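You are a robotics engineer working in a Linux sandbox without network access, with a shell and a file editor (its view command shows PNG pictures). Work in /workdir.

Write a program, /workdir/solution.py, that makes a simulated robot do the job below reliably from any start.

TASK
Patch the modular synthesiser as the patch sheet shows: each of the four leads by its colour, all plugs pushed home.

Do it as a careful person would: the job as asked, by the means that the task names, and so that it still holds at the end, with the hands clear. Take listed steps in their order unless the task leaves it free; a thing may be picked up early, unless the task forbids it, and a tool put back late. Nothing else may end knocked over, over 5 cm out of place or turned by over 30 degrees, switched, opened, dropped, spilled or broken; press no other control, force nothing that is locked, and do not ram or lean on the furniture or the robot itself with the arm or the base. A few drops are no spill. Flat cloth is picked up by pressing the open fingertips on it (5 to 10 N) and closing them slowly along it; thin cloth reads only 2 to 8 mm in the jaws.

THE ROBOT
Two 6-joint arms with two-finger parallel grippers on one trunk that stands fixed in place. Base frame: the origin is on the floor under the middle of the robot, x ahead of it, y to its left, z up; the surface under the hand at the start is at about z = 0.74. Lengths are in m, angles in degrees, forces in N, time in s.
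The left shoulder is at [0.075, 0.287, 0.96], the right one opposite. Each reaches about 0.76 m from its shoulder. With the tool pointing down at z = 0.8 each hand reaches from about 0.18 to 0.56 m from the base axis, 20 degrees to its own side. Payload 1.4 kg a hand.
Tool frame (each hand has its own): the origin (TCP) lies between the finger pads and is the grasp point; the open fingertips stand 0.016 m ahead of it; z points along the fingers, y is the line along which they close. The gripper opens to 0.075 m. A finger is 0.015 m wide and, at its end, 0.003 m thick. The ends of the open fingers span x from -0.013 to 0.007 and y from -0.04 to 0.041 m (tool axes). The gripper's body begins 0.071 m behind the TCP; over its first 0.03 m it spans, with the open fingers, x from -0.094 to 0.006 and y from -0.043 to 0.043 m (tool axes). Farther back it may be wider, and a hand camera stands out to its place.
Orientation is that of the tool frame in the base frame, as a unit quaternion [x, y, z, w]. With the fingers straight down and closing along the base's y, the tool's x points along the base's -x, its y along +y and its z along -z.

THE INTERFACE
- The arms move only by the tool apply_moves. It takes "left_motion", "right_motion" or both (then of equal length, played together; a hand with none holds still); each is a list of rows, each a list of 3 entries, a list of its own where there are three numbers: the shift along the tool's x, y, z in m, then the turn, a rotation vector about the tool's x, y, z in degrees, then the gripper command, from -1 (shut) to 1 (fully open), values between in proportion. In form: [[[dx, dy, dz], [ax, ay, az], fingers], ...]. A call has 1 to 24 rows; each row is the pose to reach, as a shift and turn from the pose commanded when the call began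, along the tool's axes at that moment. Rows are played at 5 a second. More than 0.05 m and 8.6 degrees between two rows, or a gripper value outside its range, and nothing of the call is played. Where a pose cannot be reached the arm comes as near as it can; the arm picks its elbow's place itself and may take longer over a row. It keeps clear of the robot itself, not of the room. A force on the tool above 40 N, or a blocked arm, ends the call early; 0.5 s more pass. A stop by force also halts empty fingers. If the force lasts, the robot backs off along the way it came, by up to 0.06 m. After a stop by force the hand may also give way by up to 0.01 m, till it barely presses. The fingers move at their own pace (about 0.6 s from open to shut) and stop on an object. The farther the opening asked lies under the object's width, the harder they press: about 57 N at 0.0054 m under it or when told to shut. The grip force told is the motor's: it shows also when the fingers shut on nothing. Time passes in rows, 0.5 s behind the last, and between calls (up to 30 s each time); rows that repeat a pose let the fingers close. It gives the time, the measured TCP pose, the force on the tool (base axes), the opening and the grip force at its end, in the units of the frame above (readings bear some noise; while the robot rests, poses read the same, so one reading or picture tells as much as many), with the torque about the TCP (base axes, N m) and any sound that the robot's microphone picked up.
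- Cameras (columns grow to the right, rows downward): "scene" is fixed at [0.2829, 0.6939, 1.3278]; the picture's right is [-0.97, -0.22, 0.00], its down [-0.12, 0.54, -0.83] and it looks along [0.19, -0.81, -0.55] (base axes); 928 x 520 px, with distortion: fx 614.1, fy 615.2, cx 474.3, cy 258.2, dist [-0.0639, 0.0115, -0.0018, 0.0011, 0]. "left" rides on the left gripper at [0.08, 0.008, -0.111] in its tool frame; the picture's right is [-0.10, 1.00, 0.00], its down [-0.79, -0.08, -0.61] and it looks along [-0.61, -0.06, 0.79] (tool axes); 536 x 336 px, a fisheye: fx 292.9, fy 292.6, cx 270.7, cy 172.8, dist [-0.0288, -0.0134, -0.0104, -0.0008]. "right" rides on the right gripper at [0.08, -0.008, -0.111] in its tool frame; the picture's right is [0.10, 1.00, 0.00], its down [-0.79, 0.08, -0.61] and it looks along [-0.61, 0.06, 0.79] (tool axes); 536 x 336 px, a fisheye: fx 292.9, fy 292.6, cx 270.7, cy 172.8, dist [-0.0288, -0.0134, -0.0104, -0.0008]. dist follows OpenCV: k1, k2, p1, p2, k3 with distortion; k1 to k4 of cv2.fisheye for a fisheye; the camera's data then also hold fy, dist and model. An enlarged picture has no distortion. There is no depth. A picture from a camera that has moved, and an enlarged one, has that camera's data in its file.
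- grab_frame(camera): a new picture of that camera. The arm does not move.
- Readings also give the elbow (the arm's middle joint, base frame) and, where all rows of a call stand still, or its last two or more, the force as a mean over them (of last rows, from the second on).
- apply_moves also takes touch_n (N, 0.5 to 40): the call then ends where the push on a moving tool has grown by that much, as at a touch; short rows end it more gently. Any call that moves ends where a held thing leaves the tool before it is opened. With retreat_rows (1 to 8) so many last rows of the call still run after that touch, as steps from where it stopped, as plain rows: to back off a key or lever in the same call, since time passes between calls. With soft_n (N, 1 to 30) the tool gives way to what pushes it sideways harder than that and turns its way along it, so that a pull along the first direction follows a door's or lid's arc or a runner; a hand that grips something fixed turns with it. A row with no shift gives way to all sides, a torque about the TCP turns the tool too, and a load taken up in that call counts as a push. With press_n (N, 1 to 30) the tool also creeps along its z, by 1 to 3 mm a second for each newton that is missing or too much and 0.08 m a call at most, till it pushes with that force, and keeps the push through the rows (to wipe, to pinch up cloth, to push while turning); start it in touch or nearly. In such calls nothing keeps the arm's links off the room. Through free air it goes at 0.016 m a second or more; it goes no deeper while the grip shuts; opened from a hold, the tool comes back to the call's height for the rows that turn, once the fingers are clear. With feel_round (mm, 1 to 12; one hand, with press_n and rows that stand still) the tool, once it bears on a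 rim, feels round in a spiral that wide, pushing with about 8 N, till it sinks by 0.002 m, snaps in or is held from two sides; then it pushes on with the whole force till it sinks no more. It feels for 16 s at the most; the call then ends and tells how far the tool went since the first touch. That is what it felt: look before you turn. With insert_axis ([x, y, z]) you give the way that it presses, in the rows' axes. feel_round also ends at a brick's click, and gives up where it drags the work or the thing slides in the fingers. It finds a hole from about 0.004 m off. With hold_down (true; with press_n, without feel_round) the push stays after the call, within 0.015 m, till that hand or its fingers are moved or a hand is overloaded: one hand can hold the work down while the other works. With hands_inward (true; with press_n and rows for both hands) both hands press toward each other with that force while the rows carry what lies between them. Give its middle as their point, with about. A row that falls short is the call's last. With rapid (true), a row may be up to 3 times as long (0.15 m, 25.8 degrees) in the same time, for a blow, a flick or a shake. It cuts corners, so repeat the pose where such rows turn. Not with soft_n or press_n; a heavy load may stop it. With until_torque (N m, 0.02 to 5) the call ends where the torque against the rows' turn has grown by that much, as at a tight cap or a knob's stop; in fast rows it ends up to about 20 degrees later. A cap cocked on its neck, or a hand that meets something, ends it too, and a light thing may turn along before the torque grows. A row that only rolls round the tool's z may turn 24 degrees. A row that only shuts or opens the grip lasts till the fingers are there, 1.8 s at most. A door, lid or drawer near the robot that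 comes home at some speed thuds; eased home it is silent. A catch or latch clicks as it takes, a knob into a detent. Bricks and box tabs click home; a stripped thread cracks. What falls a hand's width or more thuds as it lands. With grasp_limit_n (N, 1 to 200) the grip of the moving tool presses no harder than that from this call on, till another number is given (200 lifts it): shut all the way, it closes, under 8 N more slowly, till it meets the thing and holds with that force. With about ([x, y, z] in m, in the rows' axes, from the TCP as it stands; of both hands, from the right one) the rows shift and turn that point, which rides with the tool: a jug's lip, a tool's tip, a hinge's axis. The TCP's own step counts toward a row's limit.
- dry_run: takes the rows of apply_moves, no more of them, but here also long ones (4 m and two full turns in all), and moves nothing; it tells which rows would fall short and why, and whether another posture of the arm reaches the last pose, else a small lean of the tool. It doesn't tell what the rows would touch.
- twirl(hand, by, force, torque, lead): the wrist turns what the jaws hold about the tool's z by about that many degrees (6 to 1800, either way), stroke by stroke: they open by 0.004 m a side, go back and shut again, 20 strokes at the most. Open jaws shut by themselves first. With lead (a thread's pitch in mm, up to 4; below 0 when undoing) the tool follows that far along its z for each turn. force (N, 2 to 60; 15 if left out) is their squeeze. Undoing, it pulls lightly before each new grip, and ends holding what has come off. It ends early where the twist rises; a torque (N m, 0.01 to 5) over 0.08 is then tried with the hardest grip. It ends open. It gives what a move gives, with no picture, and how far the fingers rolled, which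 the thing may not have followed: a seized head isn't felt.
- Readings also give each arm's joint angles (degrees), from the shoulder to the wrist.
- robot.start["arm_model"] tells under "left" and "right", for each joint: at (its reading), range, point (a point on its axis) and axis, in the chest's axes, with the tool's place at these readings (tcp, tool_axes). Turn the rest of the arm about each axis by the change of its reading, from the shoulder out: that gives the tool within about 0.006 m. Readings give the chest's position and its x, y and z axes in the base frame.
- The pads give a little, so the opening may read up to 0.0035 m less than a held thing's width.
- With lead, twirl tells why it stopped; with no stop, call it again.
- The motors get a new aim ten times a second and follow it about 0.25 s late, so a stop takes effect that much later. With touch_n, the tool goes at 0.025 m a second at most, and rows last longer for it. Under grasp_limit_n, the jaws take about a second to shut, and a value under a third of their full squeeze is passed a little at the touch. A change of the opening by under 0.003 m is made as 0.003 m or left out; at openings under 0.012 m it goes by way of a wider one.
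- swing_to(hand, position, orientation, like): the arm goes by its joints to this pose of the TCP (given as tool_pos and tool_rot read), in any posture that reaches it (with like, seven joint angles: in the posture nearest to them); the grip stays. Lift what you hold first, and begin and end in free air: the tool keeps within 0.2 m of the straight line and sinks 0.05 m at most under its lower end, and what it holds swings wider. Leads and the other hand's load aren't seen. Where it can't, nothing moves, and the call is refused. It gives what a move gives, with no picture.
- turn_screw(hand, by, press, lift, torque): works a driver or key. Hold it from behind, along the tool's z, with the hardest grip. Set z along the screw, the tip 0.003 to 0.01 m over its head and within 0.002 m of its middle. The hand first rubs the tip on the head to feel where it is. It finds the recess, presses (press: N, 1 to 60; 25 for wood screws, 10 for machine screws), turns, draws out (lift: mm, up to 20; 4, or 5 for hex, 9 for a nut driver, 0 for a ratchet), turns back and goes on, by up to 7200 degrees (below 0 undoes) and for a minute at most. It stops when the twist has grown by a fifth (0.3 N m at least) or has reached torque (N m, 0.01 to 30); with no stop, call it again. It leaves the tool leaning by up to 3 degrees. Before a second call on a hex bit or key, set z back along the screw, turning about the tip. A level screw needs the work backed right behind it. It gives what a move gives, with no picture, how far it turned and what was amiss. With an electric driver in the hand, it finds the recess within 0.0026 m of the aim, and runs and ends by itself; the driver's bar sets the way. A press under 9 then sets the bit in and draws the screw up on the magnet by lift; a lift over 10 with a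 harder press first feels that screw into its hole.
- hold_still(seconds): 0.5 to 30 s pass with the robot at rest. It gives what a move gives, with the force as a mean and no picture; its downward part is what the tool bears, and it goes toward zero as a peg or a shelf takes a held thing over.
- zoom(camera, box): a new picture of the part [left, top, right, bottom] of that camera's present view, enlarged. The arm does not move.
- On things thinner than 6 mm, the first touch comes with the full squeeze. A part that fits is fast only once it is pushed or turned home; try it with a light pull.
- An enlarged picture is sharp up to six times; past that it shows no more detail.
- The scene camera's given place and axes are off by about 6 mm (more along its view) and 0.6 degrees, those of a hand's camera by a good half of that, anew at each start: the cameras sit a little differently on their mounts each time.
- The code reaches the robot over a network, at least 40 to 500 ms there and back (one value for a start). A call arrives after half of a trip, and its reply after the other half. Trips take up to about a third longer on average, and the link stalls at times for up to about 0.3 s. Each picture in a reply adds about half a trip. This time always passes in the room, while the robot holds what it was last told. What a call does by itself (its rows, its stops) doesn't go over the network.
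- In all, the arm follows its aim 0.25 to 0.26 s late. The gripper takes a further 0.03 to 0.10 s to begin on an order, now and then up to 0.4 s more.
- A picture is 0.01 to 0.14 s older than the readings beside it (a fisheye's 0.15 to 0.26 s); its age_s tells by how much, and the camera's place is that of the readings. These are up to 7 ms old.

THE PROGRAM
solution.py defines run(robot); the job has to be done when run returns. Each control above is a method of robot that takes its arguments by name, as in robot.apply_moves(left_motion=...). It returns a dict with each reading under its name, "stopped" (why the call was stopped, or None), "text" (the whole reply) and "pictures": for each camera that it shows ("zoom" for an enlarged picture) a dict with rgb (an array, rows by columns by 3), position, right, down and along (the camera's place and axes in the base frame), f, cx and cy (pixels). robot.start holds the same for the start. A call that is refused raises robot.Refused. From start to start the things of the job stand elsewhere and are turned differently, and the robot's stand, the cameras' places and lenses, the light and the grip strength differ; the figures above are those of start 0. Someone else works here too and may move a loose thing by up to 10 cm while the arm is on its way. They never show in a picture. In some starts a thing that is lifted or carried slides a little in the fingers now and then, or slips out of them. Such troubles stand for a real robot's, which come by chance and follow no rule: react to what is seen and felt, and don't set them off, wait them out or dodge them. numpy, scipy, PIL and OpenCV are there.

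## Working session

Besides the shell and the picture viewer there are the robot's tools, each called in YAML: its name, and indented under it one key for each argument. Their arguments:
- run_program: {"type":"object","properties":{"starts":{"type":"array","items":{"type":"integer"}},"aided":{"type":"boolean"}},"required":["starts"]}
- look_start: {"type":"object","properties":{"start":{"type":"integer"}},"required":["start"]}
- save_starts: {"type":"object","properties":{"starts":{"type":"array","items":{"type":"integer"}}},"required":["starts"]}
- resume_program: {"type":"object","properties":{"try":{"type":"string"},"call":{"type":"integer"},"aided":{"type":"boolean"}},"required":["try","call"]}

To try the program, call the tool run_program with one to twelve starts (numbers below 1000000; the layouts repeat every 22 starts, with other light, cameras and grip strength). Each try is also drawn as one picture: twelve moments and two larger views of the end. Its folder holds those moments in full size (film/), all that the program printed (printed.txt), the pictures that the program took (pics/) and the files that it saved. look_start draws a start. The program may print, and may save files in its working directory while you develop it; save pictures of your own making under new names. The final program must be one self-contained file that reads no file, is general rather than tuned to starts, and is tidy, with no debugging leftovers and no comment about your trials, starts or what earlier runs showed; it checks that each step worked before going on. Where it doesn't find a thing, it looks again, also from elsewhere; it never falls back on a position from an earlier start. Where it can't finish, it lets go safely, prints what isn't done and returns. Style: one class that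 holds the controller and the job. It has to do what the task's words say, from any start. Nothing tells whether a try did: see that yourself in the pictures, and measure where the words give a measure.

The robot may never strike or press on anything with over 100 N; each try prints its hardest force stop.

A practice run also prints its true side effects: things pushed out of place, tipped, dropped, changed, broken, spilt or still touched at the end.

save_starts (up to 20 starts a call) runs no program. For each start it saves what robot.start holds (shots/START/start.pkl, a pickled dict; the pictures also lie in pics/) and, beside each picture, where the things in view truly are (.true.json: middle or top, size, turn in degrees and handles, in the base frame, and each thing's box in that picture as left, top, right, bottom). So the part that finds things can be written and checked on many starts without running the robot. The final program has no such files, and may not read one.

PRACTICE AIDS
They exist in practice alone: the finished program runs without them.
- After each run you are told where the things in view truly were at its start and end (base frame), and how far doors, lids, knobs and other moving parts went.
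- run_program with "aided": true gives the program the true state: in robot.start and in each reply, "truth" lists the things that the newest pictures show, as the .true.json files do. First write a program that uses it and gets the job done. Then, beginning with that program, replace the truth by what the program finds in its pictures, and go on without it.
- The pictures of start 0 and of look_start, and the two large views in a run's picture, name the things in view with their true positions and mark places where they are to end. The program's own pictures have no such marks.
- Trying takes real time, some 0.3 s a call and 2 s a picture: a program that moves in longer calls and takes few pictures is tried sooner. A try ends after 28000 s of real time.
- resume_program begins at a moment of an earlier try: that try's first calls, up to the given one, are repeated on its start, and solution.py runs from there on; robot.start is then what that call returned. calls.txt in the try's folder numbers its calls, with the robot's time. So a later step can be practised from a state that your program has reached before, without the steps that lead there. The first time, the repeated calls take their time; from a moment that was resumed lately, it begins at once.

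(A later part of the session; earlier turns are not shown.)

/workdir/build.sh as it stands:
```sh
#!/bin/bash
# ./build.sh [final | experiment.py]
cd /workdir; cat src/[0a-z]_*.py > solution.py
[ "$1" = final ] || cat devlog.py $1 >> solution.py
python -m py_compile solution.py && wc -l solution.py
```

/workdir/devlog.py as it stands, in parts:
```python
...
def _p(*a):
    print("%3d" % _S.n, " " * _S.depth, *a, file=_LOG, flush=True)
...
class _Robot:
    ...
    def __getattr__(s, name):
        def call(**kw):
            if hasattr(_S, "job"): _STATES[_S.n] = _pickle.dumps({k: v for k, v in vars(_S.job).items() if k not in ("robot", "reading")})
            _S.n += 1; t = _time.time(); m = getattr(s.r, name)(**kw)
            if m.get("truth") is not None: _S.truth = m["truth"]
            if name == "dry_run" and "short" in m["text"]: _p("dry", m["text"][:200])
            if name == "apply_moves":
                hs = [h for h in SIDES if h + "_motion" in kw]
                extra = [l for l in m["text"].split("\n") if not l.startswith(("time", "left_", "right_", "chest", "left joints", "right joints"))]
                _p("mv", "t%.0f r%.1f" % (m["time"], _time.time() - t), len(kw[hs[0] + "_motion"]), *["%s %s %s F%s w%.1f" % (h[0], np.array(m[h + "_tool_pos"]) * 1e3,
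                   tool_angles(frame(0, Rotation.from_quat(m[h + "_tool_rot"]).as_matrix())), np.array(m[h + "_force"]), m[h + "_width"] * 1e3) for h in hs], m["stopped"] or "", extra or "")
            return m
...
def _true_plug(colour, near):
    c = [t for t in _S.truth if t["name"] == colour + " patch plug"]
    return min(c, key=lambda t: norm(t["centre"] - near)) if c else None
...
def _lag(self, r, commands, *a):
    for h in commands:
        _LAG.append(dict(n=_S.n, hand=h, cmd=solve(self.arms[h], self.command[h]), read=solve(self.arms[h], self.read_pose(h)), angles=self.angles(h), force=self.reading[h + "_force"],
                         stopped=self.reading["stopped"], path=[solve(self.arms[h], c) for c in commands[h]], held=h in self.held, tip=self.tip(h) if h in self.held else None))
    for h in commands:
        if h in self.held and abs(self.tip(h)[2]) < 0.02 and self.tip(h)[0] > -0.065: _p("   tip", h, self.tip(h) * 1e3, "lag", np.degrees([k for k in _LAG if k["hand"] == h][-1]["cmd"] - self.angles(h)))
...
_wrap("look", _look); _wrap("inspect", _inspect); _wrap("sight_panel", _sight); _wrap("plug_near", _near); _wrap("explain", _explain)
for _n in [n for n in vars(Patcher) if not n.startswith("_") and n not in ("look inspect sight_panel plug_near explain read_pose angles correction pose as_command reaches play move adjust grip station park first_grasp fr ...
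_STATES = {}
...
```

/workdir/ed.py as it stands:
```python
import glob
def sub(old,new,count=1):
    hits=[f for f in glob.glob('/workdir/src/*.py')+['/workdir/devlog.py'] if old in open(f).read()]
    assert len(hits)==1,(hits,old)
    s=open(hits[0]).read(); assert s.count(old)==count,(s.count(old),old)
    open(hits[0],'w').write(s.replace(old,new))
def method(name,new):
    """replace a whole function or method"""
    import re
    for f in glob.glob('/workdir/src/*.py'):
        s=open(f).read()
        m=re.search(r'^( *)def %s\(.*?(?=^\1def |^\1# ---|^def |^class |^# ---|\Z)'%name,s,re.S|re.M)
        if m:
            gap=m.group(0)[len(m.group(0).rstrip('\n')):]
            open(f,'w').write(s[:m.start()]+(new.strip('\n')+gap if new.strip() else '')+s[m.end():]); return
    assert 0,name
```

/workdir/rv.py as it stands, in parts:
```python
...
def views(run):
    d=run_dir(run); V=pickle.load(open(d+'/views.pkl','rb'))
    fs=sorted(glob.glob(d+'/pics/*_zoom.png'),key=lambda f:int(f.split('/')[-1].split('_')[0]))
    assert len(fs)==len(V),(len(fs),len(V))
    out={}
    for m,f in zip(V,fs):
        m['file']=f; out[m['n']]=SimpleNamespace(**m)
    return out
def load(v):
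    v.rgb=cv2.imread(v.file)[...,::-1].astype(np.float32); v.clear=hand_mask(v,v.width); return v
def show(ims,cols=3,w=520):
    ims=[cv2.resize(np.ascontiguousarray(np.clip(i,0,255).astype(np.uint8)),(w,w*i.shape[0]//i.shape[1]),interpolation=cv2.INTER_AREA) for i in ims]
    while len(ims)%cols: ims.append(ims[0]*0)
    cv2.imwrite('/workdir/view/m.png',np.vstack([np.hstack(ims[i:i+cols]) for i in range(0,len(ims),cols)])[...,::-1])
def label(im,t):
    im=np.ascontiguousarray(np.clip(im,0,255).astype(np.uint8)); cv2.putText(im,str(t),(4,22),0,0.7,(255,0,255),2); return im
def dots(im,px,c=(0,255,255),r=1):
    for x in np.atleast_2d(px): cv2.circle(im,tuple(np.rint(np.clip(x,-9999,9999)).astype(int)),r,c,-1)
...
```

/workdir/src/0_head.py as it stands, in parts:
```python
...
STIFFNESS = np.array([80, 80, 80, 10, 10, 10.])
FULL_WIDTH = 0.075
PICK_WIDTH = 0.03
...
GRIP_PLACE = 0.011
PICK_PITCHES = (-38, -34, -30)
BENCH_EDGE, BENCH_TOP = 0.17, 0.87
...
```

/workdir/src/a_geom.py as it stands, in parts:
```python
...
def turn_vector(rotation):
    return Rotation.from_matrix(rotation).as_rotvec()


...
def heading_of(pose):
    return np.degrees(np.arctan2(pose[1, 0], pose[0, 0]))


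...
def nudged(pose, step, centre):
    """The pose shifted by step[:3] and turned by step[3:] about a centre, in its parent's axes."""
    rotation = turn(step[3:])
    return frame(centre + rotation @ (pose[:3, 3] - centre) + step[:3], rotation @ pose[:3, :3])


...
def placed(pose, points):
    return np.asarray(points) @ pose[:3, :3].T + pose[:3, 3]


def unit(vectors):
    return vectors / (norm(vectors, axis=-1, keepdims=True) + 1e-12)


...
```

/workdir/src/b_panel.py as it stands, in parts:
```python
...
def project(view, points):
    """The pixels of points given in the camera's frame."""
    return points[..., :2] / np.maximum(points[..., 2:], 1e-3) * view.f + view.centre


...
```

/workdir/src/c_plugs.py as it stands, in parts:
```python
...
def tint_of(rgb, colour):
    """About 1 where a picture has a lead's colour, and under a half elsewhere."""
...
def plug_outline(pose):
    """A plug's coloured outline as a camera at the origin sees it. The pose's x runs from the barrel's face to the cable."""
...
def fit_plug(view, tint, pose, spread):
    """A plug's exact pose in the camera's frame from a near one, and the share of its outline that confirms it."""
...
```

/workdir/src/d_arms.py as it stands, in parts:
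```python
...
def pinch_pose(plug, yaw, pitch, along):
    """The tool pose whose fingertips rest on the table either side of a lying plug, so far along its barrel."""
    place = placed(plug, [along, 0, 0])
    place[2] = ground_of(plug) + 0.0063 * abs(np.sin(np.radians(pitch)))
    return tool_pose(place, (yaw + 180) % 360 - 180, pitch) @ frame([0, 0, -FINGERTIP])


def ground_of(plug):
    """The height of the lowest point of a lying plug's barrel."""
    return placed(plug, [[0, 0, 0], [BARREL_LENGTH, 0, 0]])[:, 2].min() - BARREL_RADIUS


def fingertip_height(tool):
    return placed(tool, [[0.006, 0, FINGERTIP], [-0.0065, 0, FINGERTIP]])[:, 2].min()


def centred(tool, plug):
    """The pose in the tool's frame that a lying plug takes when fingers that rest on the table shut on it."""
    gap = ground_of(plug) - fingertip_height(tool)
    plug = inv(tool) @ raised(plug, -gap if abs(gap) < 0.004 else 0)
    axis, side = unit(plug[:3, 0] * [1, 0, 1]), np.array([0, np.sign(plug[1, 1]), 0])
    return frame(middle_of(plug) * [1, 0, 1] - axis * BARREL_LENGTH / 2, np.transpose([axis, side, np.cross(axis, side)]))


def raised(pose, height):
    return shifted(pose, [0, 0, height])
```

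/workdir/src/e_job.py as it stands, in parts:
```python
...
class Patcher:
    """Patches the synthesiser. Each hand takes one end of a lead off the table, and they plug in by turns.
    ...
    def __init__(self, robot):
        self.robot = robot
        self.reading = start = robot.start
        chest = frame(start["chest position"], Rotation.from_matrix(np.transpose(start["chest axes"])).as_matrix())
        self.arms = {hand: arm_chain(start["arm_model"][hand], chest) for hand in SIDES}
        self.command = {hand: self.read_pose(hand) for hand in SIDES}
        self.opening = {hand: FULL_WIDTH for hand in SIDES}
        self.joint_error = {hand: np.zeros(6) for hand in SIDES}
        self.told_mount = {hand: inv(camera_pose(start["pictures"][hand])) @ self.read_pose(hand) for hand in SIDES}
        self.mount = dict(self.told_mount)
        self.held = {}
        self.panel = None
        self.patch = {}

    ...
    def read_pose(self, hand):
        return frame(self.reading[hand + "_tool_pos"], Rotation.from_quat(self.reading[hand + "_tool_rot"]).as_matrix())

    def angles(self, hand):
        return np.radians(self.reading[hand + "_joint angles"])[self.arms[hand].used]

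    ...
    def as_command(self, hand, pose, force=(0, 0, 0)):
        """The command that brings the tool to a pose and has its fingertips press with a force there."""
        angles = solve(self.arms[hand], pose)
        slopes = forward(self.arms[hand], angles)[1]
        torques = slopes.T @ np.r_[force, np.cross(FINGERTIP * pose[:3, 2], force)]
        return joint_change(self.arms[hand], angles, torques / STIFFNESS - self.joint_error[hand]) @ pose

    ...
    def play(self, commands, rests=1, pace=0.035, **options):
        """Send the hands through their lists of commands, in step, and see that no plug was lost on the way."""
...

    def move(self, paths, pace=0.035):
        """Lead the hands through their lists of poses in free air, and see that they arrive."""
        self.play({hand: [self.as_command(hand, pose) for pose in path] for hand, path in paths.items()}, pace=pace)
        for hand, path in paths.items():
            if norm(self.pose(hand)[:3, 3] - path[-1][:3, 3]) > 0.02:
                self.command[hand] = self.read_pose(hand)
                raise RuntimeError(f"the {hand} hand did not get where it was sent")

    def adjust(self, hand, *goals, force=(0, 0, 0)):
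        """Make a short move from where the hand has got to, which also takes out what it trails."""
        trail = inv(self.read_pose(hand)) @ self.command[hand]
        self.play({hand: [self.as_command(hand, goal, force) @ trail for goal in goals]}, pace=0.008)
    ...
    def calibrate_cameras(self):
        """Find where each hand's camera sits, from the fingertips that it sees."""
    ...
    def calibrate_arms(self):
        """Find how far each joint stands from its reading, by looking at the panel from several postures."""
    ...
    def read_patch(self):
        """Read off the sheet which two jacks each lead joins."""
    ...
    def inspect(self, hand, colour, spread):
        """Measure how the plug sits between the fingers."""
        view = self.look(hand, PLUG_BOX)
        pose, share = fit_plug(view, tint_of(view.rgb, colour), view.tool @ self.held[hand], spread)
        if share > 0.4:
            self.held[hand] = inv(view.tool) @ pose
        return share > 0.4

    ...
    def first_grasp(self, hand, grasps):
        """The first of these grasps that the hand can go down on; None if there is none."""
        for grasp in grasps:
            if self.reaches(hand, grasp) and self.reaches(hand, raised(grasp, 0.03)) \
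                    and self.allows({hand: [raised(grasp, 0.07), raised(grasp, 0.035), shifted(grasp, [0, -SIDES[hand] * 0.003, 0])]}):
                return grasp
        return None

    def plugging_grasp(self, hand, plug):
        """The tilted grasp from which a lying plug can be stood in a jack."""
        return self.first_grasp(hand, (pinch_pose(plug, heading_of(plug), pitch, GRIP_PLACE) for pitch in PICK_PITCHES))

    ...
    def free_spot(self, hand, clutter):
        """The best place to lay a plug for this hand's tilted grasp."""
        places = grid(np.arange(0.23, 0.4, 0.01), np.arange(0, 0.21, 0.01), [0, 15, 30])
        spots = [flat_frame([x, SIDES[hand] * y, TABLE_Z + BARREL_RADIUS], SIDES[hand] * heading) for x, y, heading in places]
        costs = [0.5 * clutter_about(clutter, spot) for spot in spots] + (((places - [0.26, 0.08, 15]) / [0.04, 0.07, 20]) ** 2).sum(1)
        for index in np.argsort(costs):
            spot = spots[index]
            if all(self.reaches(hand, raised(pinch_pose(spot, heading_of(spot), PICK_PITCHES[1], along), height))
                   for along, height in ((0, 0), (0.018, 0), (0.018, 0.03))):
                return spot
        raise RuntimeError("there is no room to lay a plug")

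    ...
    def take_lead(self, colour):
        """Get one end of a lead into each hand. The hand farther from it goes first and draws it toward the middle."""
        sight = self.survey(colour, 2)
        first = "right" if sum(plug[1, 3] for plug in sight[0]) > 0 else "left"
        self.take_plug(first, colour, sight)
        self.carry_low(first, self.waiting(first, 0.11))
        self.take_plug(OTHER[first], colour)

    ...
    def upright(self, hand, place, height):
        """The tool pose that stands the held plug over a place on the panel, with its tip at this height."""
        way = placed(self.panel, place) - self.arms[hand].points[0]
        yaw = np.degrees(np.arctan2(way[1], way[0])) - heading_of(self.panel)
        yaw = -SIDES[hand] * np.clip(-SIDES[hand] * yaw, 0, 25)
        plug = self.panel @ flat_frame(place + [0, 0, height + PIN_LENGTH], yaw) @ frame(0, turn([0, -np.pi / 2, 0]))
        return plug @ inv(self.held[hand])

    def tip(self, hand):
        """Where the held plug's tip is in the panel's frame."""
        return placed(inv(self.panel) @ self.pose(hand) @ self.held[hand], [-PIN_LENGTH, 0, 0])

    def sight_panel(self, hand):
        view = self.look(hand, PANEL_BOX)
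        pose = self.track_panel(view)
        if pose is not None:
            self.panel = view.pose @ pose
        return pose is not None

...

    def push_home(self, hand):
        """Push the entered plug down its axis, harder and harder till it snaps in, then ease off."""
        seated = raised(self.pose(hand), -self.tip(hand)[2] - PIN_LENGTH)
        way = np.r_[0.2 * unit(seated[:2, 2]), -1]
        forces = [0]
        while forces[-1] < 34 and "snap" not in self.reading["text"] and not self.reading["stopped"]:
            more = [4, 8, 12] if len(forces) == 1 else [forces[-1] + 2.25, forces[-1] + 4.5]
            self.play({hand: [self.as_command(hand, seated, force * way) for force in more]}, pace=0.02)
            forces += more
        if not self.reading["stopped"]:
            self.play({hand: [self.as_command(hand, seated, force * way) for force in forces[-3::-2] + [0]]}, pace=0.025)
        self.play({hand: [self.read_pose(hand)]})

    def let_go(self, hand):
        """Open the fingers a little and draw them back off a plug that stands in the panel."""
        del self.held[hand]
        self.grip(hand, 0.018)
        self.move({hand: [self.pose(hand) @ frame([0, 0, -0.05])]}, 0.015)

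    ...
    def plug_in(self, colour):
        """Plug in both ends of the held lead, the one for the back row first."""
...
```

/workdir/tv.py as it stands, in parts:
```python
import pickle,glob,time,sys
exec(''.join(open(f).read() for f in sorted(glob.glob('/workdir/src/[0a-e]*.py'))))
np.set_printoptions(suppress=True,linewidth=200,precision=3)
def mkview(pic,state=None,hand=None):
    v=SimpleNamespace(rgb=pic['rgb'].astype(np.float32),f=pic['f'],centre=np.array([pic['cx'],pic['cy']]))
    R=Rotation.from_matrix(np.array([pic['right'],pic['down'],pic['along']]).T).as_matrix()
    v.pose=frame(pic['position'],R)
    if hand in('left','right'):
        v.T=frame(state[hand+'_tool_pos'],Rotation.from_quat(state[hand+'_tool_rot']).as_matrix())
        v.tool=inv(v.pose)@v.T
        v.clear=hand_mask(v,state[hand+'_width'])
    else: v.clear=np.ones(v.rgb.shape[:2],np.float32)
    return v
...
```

run_program:
  starts: [5]
  aided: true

```text
start 5: the program ran to its end; ended at 109 s after 74 calls; force stops 0; side effects: none; picture: runs/015_start5/film.png
truly, at the start (base frame, m): red synthesiser lead middle [0.408, 0.205, 0.743]; red patch plug middle [0.314, 0.199, 0.745], turned -73.0 degrees; red patch plug middle [0.327, 0.157, 0.745], turned -73.0 degrees; yellow synthesiser lead middle [0.446, -0.12, 0.743]; yellow patch plug middle [0.355, -0.096, 0.745], turned -91.0 degrees; yellow patch plug middle [0.354, -0.14, 0.745], turned -91.0 degrees; green synthesiser lead middle [0.442, 0.314, 0.743]; green patch plug middle [0.374, 0.38, 0.745], turned -120.0 degrees; green patch plug middle [0.352, 0.342, 0.745], turned -120.0 degrees; blue synthesiser lead middle [0.441, 0.066, 0.743]; blue patch plug middle [0.348, 0.076, 0.745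], turned -83.0 degrees; blue patch plug middle [0.353, 0.033, 0.745], turned -83.0 degrees; oscillator knob middle [0.593, 0.248, 0.805], turned to -0.0 degrees (shut -135.0, open 135.0); filter knob middle [0.59, 0.188, 0.805], turned to -0.0 degrees (shut -135.0, open 135.0); wave knob middle [0.587, 0.129, 0.805], turned to -0.0 degrees (shut -135.0, open 135.0); modular synthesiser middle [0.565, 0.13, 0.77], turned -93.0 degrees
truly, at the end (base frame, m): red synthesiser lead middle [0.408, 0.205, 0.743]; red patch plug middle [0.314, 0.199, 0.745], turned -73.0 degrees; red patch plug middle [0.327, 0.157, 0.745], turned -73.0 degrees; yellow synthesiser lead middle [0.446, -0.12, 0.743]; yellow patch plug middle [0.355, -0.096, 0.745], turned -91.0 degrees; yellow patch plug middle [0.354, -0.14, 0.745], turned -91.0 degrees; green synthesiser lead middle [0.442, 0.314, 0.743]; green patch plug middle [0.374, 0.38, 0.745], turned -120.0 degrees; green patch plug middle [0.352, 0.342, 0.745], turned -120.0 degrees; blue synthesiser lead middle [0.439, 0.068, 0.743]; blue patch plug middle [0.343, 0.082, 0.745], turned -85.0 degrees; blue patch plug middle [0.353, 0.033, 0.745], turned -83.0 degrees; oscillator knob middle [0.593, 0.248, 0.805], turned to -0.0 degrees (shut -135.0, open 135.0); amplifier knob middle [0.582, 0.009, 0.805], turned to -0.0 degrees (shut -135.0, open 135.0); filter knob middle [0.59, 0.188, 0.805], turned to -0.0 degrees (shut -135.0, open 135.0); wave knob middle [0.587, 0.129, 0.805], turned to -0.0 degrees (shut -135.0, open 135.0)
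truly, parts that move: oscillator knob turns from -135 (shut) to 135 (open) degrees: -0 at the start, -0 to -0 on the way, -0 at the end; filter knob turns from -135 (shut) to 135 (open) degrees: -0 at the start, -0 to -0 on the way, -0 at the end; wave knob turns from -135 (shut) to 135 (open) degrees: -0 at the start, -0 to -0 on the way, -0 at the end; envelope knob turns from -135 (shut) to 135 (open) degrees: -0 at the start, -0 to -0 on the way, -0 at the end; amplifier knob turns from -135 (shut) to 135 (open) degrees: -0 at the start, -0 to -0 on the way, -0 at the end
no 0
left -15 741.9 741.4 [  9.6 -15.4   0.1] [0.  0.9 7. ]
left -25 742.7 741.5 [ 10.2 -25.4   0. ] [0.2 0.9 6. ]
left -30 743.3 742.1 [ 10.1 -30.6   0.2] [0.8 0.2 6.8]
left -34 743.3 742.0 [ 10.1 -34.2  -0. ] [ 1.4 -0.9  6.5]
left -38 746.4 744.2 [  9.5 -38.2  -0.6] [-1.5 -0.4 10. ]
left -41 750.1 749.2 [  9.9 -41.5   0. ] [-2.6  1.9 13. ]
no 0
right -15 741.3 740.5 [-10.1 -15.   -0. ] [1.  0.5 6.3]
right -25 742.4 741.4 [ -9.8 -25.1   0.2] [0.4 0.  5.6]
right -30 743.0 742.0 [-10.1 -30.5  -0.1] [-0.4  0.2  5.9]
right -34 743.4 742.4 [-10.1 -34.7  -0.2] [1.5 0.8 5.8]
right -38 743.9 742.9 [-10.5 -38.6  -0.4] [0.5 0.5 6.1]
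right -41 746.8 746.3 [-10.5 -41.4  -0.5] [-2.5  0.9 10.5]
calls 74 real 80
```

```bash
cd /workdir; python - <<'E'
import glob,json,cv2,numpy as np
fs=[f for f in sorted(glob.glob('runs/015_start5/pics/*zoom.json')) if json.load(open(f))['position'][2]>1.2]
ims=[cv2.imread(f.replace('.json','.png')) for f in fs]; print([i.shape for i in ims])
cv2.imwrite('view/m.png',np.vstack([np.clip(i.astype(float)*1.6,0,255).astype(np.uint8) for i in ims[:2]]))
E
```

```text
[]Traceback (most recent call last):
  File "<stdin>", line 4, in <module>
    return _nx.concatenate(arrs, 0, dtype=dtype, casting=casting)
           ~~~~~~~~~~~~~~~^^^^^^^^^^^^^^^^^^^^^^^^^^^^^^^^^^^^^^^
ValueError: need at least one array to concatenate
```

View /workdir/view/m.png

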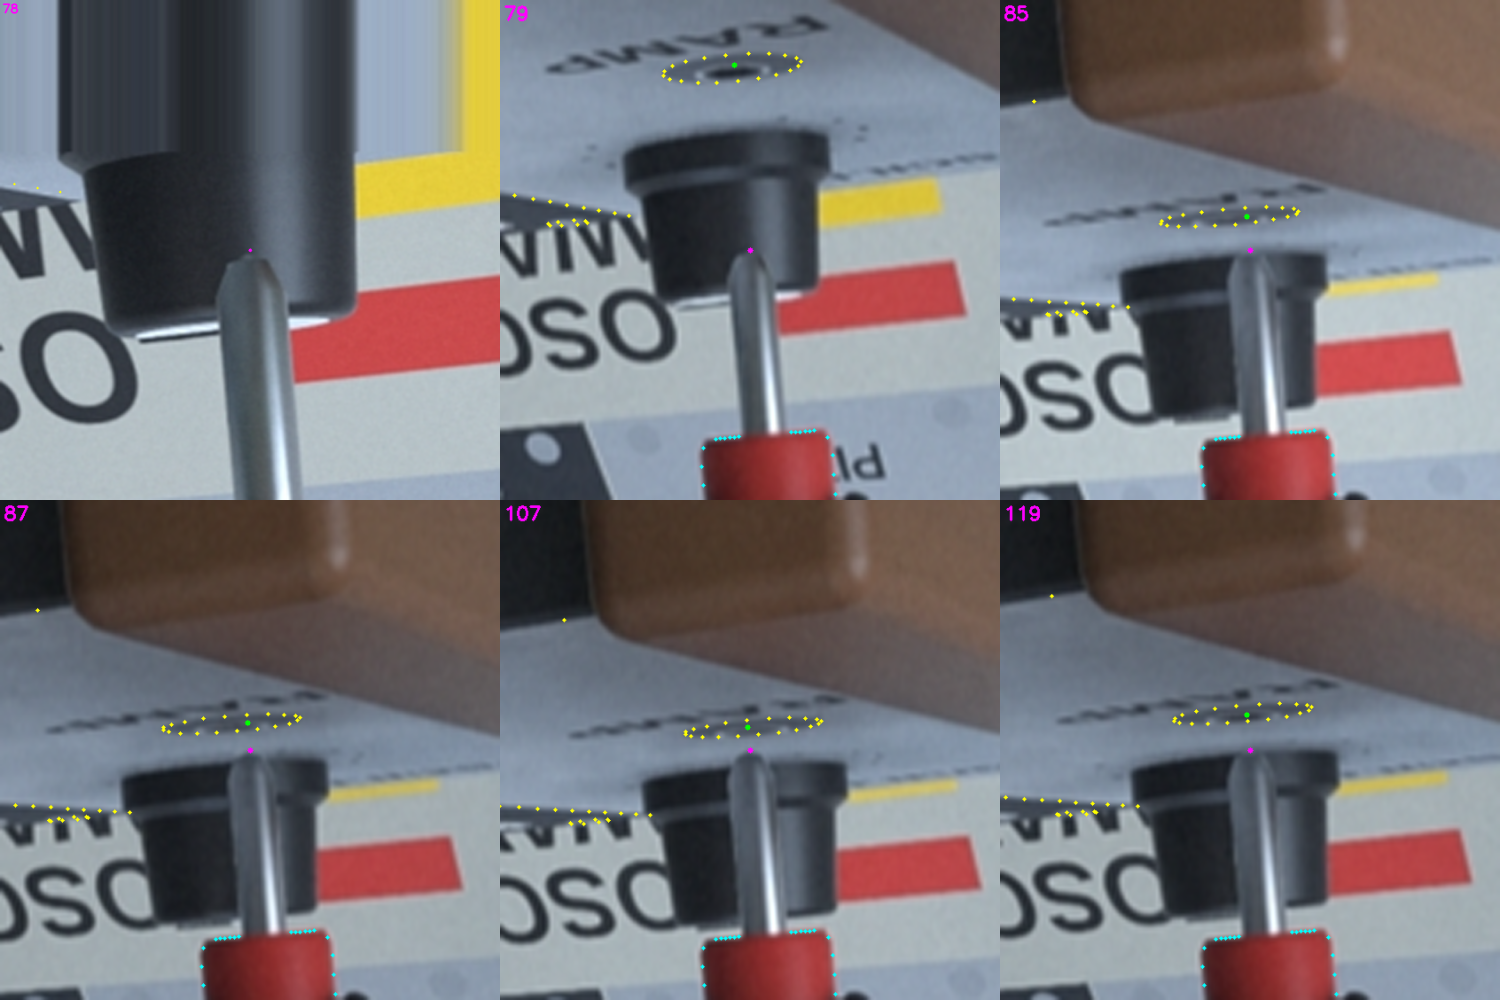

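```bash
cd /workdir; ls runs/015_start5/pics | tr '\n' ' ' | cut -c1-600; grep zoom runs/015_start5/calls.txt | tail -4; for f in $(ls runs/015_start5/pics/*zoom.json | tail -3); do cat $f; echo; done
```

```text
000_left.json 000_left.png 000_right.json 000_right.png 000_scene.json 000_scene.png 002_zoom.json 002_zoom.png 003_zoom.json 003_zoom.png 006_zoom.json 006_zoom.png 008_zoom.json 008_zoom.png 009_zoom.json 009_zoom.png 012_zoom.json 012_zoom.png 013_zoom.json 013_zoom.png 015_zoom.json 015_zoom.png 016_zoom.json 016_zoom.png 019_zoom.json 019_zoom.png 020_zoom.json 020_zoom.png 043_zoom.json 043_zoom.png 049_zoom.json 049_zoom.png 055_zoom.json 055_zoom.png 
17 19.7 s zoom
35 49.4 s zoom
40 55.9 s zoom
45 62.5 s zoom
{"position": [0.0481, 0.8229, 1.0967], "right": [-0.862, -0.5069, 0.0], "down": [-0.1384, 0.2353, -0.962], "along": [0.4877, -0.8293, -0.273], "f": 2155.7, "cx": 202.8, "cy": -108.4, "age_s": 0.023}
{"position": [0.0481, 0.8229, 1.0967], "right": [-0.862, -0.5069, 0.0], "down": [-0.1384, 0.2353, -0.962], "along": [0.4877, -0.8293, -0.273], "f": 2155.7, "cx": 202.8, "cy": -108.4, "age_s": 0.043}
{"position": [0.0481, 0.8229, 1.0967], "right": [-0.862, -0.5069, 0.0], "down": [-0.1384, 0.2353, -0.962], "along": [0.4877, -0.8293, -0.273], "f": 2155.7, "cx": 202.8, "cy": -108.4, "age_s": 0.029}
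```

```bash
cd /workdir; python - <<'E'
import glob,json,cv2,numpy as np
ims=[cv2.imread(f'runs/015_start5/pics/{n}_zoom.png') for n in ('043','049')]; print([i.shape for i in ims])
cv2.imwrite('view/m.png',np.hstack([np.clip(i.astype(float)*1.5,0,255).astype(np.uint8) for i in ims[:2]]))
E
```

```text
[(518, 928, 3), (518, 928, 3)]
```

View /workdir/view/m.png

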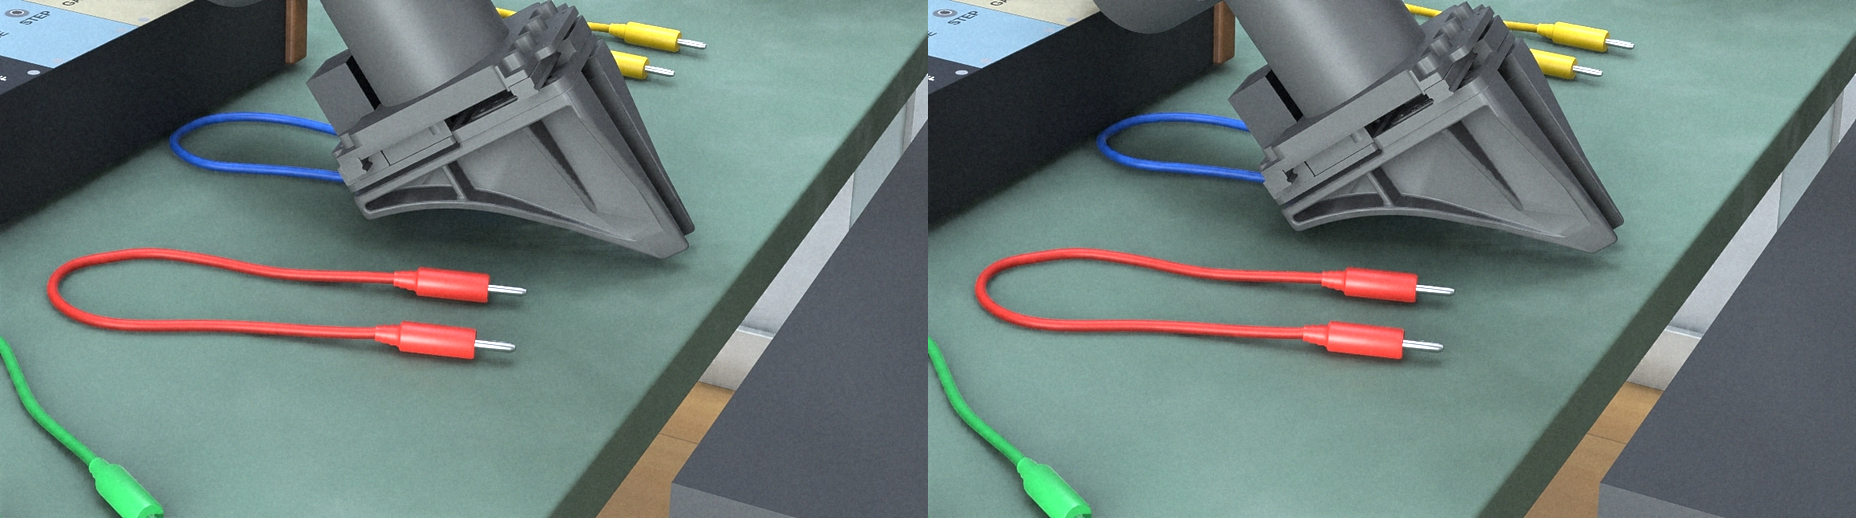

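```bash
cd /workdir; cat > t22.py <<'E'
exec(open('rv.py').read().split("if __name__")[0])
ims=[]
for run,n,t in (('014_start15',111,0),('014_start15',133,5),('014_start9',148,2),('014_start9',175,11),('014_start3',103,11),('014_start5',68,18),('014_start5',93,2),('013_start3',78,0)):
    v=load(views(run)[n]); H=v.tool@v.held; tint=tint_of(v.rgb,'red')
    pose,share=fit_plug(v,tint,H,[0.003,0.001,0.01,1e-4,0.5,0.02]); pose,share=fit_plug(v,tint,pose,[0.001,0.001,0.01,1e-4,0.5,0.02])
    d=inv(H)@pose; print(run,n,t,v.rgb.shape,v.f,'share %.2f'%share,d[:3,3]*1e3,np.degrees(turn_vector(d[:3,:3])))
    im=label(v.rgb,f'{n} true {t}'); dots(im,project(v,plug_outline(pose)[0]),(0,255,255),1)
    c=project(v,pose[:3,3]).astype(int); ims.append(label(im[max(c[1]-150,0):,c[0]-110:c[0]+110][:440],t))
h=min(i.shape[0] for i in ims); show([i[:h] for i in ims],4,400)
E
python t22.py
```

```text
014_start15 111 0 (536, 536, 3) 1248.4 share 0.67 [-0.143 -0.039 -0.499] [-0.     3.215 -0.112]
014_start15 133 5 (536, 536, 3) 1248.4 share 0.69 [-0.227 -0.116  1.091] [ 0.     8.288 -0.059]
014_start9 148 2 (536, 536, 3) 1248.4 share 0.66 [0.305 0.074 2.575] [-0.     3.756 -0.088]
014_start9 175 11 (536, 536, 3) 1248.4 share 0.66 [0.191 0.145 4.85 ] [-0.018 11.559 -0.351]
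014_start3 103 11 (536, 536, 3) 1248.4 share 0.24 [-0.357 -0.376  4.103] [-0.002  9.698 -0.339]
014_start5 68 18 (536, 536, 3) 1248.4 share 0.53 [ 0.213 -0.018  6.921] [0.011 8.118 0.07 ]
014_start5 93 2 (536, 536, 3) 1248.4 share 0.59 [-0.303 -0.016  1.059] [0.003 6.096 0.155]
013_start3 78 0 (536, 536, 3) 1248.4 share 0.62 [ 0.287 -0.21  -2.086] [-0.008  3.497  0.23 ]
```

View /workdir/view/m.png

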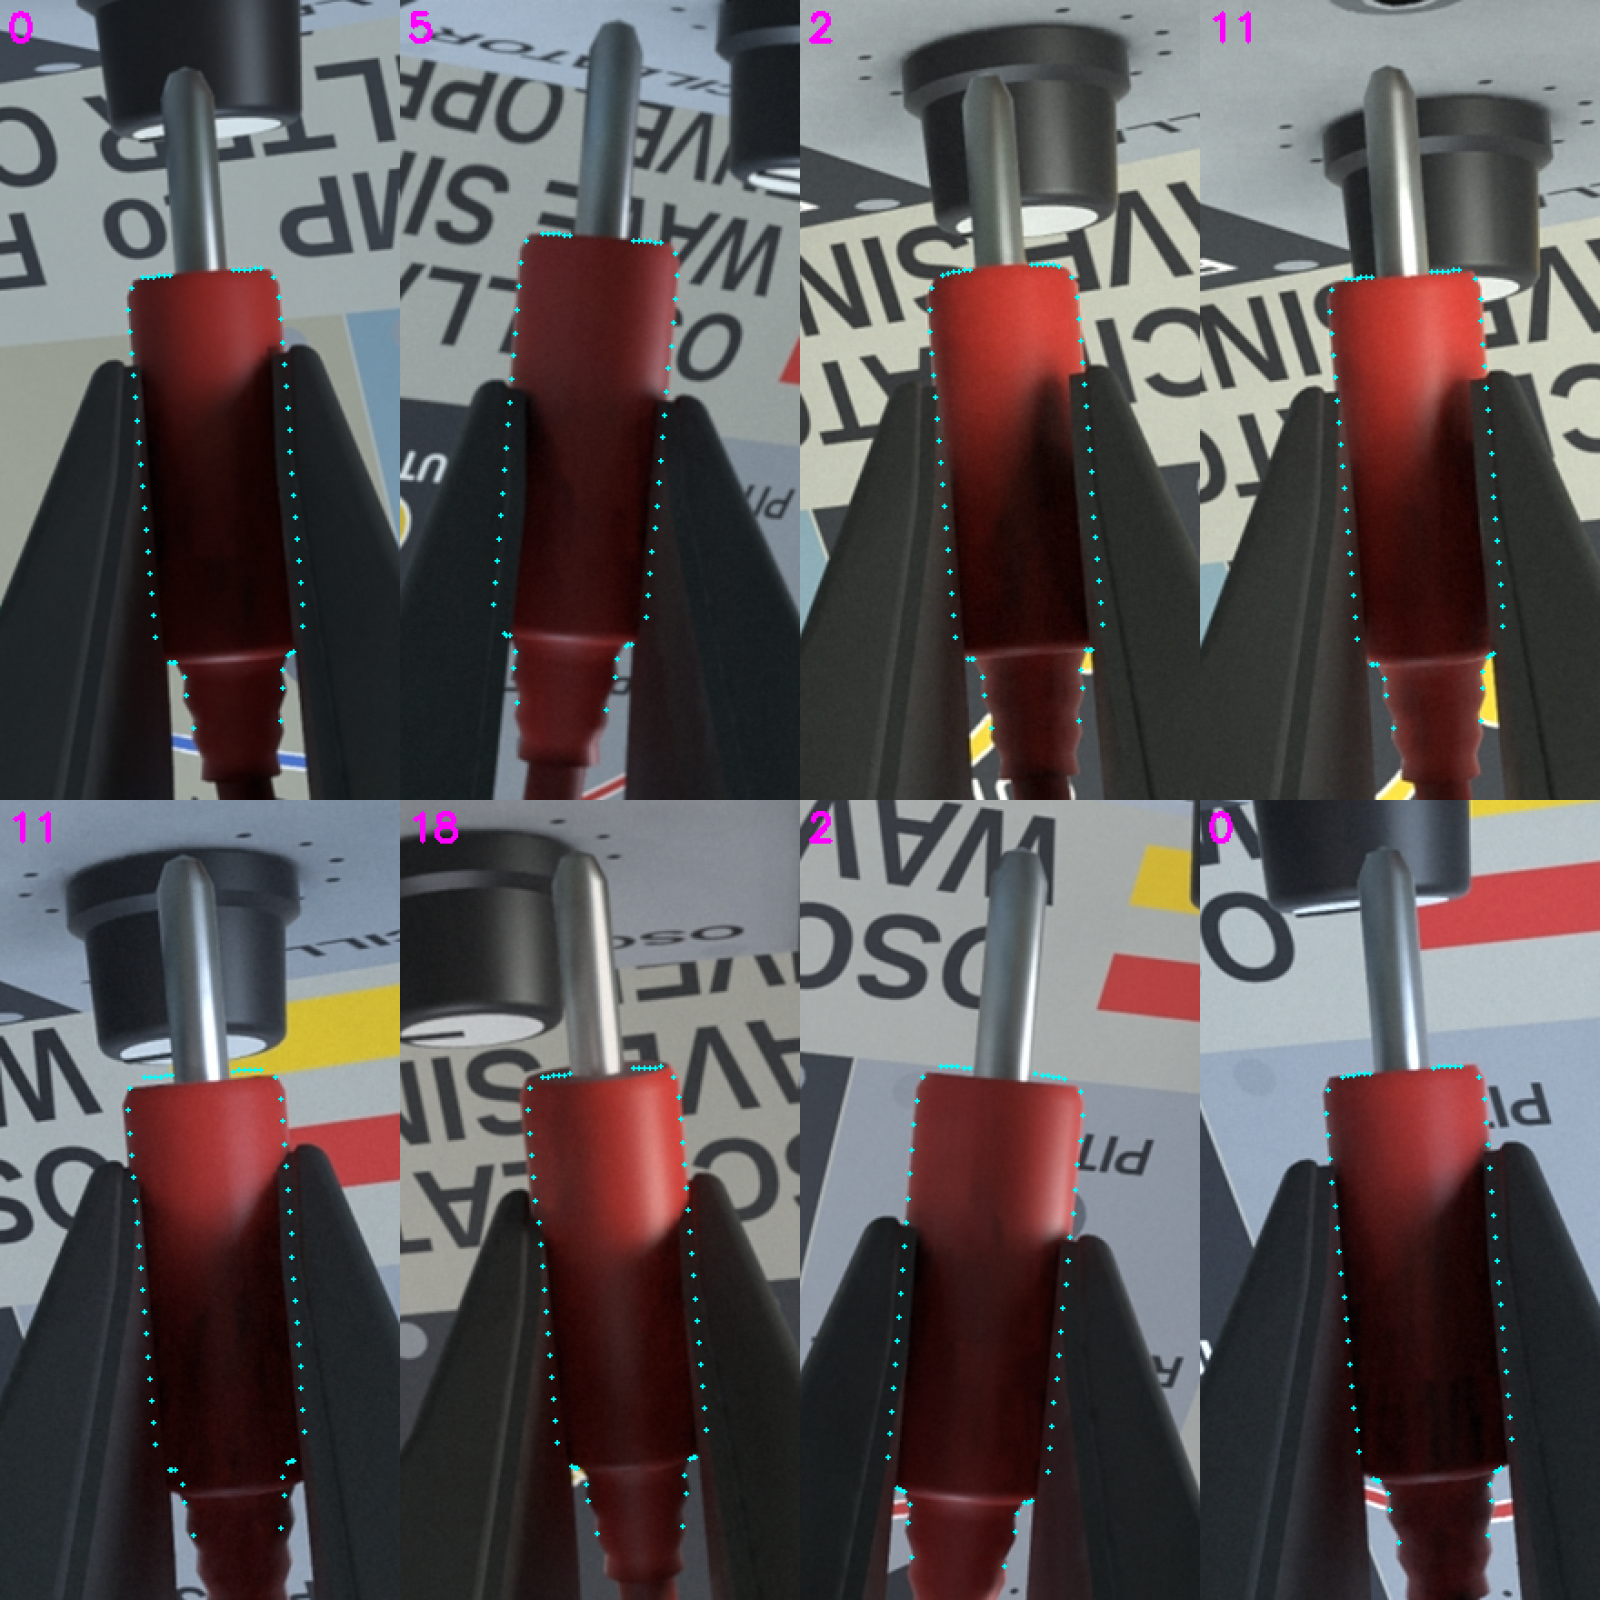

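```bash
cd /workdir; cat > e3.py <<'E'
from ed import *
sub("PICK_PITCHES = (-38, -34, -30)","PICK_PITCH = -30")
sub("return self.first_grasp(hand, (pinch_pose(plug, heading_of(plug), pitch, GRIP_PLACE) for pitch in PICK_PITCHES))","return self.first_grasp(hand, [pinch_pose(plug, heading_of(plug), PICK_PITCH, GRIP_PLACE)])")
sub("PICK_PITCHES[1]","PICK_PITCH",2)
sub('''    gap = ground_of(plug) - fingertip_height(tool)
    plug = inv(tool) @ raised(plug, -gap if abs(gap) < 0.004 else 0)
''','''    plug = inv(tool) @ raised(plug, fingertip_height(tool) - ground_of(plug))
''')
sub('''        self.held = {}
''','''        self.trail = {}
        self.held = {}
''')
method('move','''
    def move(self, paths, pace=0.035):
        """Lead the hands through their lists of poses, and see that they arrive."""
        for limit in (0.008, 0.02):
            self.play({hand: [self.as_command(hand, pose) for pose in path] for hand, path in paths.items()}, pace=pace)
            paths = {hand: path[-1:] for hand, path in paths.items() if norm(self.pose(hand)[:3, 3] - path[-1][:3, 3]) > limit}
            if not paths:
                return
            self.command.update({hand: self.read_pose(hand) for hand in paths})
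        raise RuntimeError(f"the {min(paths)} hand did not get where it was sent")
''')
method('adjust','''
    def adjust(self, hand, goal):
        """Make a short move from where the hand has got to in free air, which also takes out what it trails."""
        self.trail[hand] = inv(self.read_pose(hand)) @ self.command[hand]
        self.bear(hand, [goal], 0)

    def bear(self, hand, goals, force, **options):
        """Go on from an adjusting move through these poses, bearing down with a force."""
        self.play({hand: [self.as_command(hand, goal, [0, 0, -force]) @ self.trail[hand] for goal in goals]}, pace=0.008, **options)
''')
method('enter','''
    def aim(self, hand, colour, place):
        """Bring the held plug's tip just over a place on the panel. Gives the way that the hand faces there."""
        self.move({hand: [self.upright(hand, place, 0.014)]}, 0.015)
        self.inspect(hand, colour, [0.003, 0.0003, 0.0003, 1e-4, 0.006, 0.006])
        self.sight_panel(hand)
        ahead = unit((inv(self.panel) @ self.pose(hand))[:3, 2] * [1, 1, 0])
        for _ in range(5):
            self.adjust(hand, self.upright(hand, place - 0.004 * ahead, 0.003))
            self.sight_panel(hand)
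            miss = self.tip(hand) - place
            if abs(np.cross(miss, ahead)[2]) < 0.0008 and -0.006 < miss @ ahead < -0.002:
                break
        return ahead

    def find_hole(self, hand, colour, jack):
        """Get the tip into a jack's mouth. The camera tells depth poorly, so the tip lands short and slides ahead."""
        ahead = self.aim(hand, colour, jack)
        start = self.tip(hand) * [1, 1, 0]
        for stretch in np.arange(0, 0.012, 0.001).reshape(-1, 4):
            self.bear(hand, [self.upright(hand, start + way * ahead, 0) for way in stretch], 2.5)
            self.sight_panel(hand)
            if self.tip(hand)[2] < -0.0009:
                return True
        return False

    def ease_in(self, hand):
        """Sink the pin from the jack's mouth to its catch. If it sits askew, rock it in a loose grip till it rights itself."""
        mouth = self.tip(hand) * [1, 1, 0]
        sunk = self.upright(hand, mouth, -0.009)
        self.bear(hand, [sunk], 3)
        for swing in np.radians([5, 10, 15, 20]):
            if self.tip(hand)[2] < -0.0075:
                break
            rocked = [nudged(sunk, np.r_[0, 0, 0, share * swing * sunk[:3, 1]], placed(self.panel, mouth))
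                      for share in (0, 0, 0.5, 1, 0.5, 0, -0.5, -1, -0.5, 0, 0.25, 0)]
            self.bear(hand, rocked, 3, grasp_limit_n=6)
        self.bear(hand, [sunk] * 3, 1, grasp_limit_n=200)
        return self.tip(hand)[2] < -0.006

    def enter(self, hand, colour, jack):
        """Steer the held plug's pin into a jack."""
        if not self.sight_panel(hand):
            raise RuntimeError("the panel is not where it was")
        for _ in range(4):
            if self.find_hole(hand, colour, jack) and self.ease_in(hand):
                return
        raise RuntimeError(f"a {colour} plug does not find its jack")
''')
method('push_home','''
    def push_home(self, hand):
        """Push the entered plug down, harder and harder till it snaps in or the soft arm can do no more. Then ease off."""
        seated = raised(self.pose(hand), -0.005)
        way = np.r_[0.2 * unit(seated[:2, 2]), -1]
        pushes = [self.as_command(hand, seated, force * way) for force in np.arange(0, 32, 1.5)]
        pushes = [push for push in pushes if norm(push[:3, 3] - seated[:3, 3]) < GREATEST_LAG]
        count = 1
        while count < len(pushes) and "snap" not in self.reading["text"] and not self.reading["stopped"]:
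            more = pushes[2:9:2] if count == 1 else pushes[count:count + 2]
            self.play({hand: more}, pace=0.025)
            count += 8 if count == 1 else 2
        snapped = "snap" in self.reading["text"]
        if not self.reading["stopped"]:
            self.play({hand: pushes[:count - 2][::-3] + pushes[:1]})
        self.play({hand: [self.read_pose(hand)]})
        return snapped
''')
sub("FULL_WIDTH = 0.075","GREATEST_LAG = 0.205\nFULL_WIDTH = 0.075")
sub("run make_way rows allows waiting","run make_way rows allows waiting bear")
sub('''F%s w%.1f" % (h[0],''','''F%s w%.1f g%.0f" % (h[0],''')
sub('''m[h + "_width"] * 1e3) for h in hs]''','''m[h + "_width"] * 1e3, m[h + "_finger_force"]) for h in hs]''')
sub('''    for h in commands:
        if h in self.held and abs(self.tip(h)[2]) < 0.02 and self.tip(h)[0] > -0.065: _p("   tip", h, self.tip(h) * 1e3, "lag", np.degrees([k for k in _LAG if k["hand"] == h][-1]["cmd"] - self.angles(h)))
''','''    for h in commands:
        if h in self.held and -0.025 < self.tip(h)[2] < -0.002 and self.tip(h)[0] > -0.065:
            t = _true_plug(getattr(_S, "colour", ""), self.pose(h)[:3, 3]); _p("   tip", self.tip(h) * 1e3, t and (np.array(t["centre"]) * 1e3, t["tilt"]))
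''')
E
python e3.py; cat > x1.py <<'E'
def experiment(robot):
    j = Patcher(robot); j.calibrate_cameras(); j.calibrate_arms(); j.read_patch(); j.take_lead("red"); j.plug_in("red")
E
./build.sh x1.py
```

```text
1252 solution.py
```

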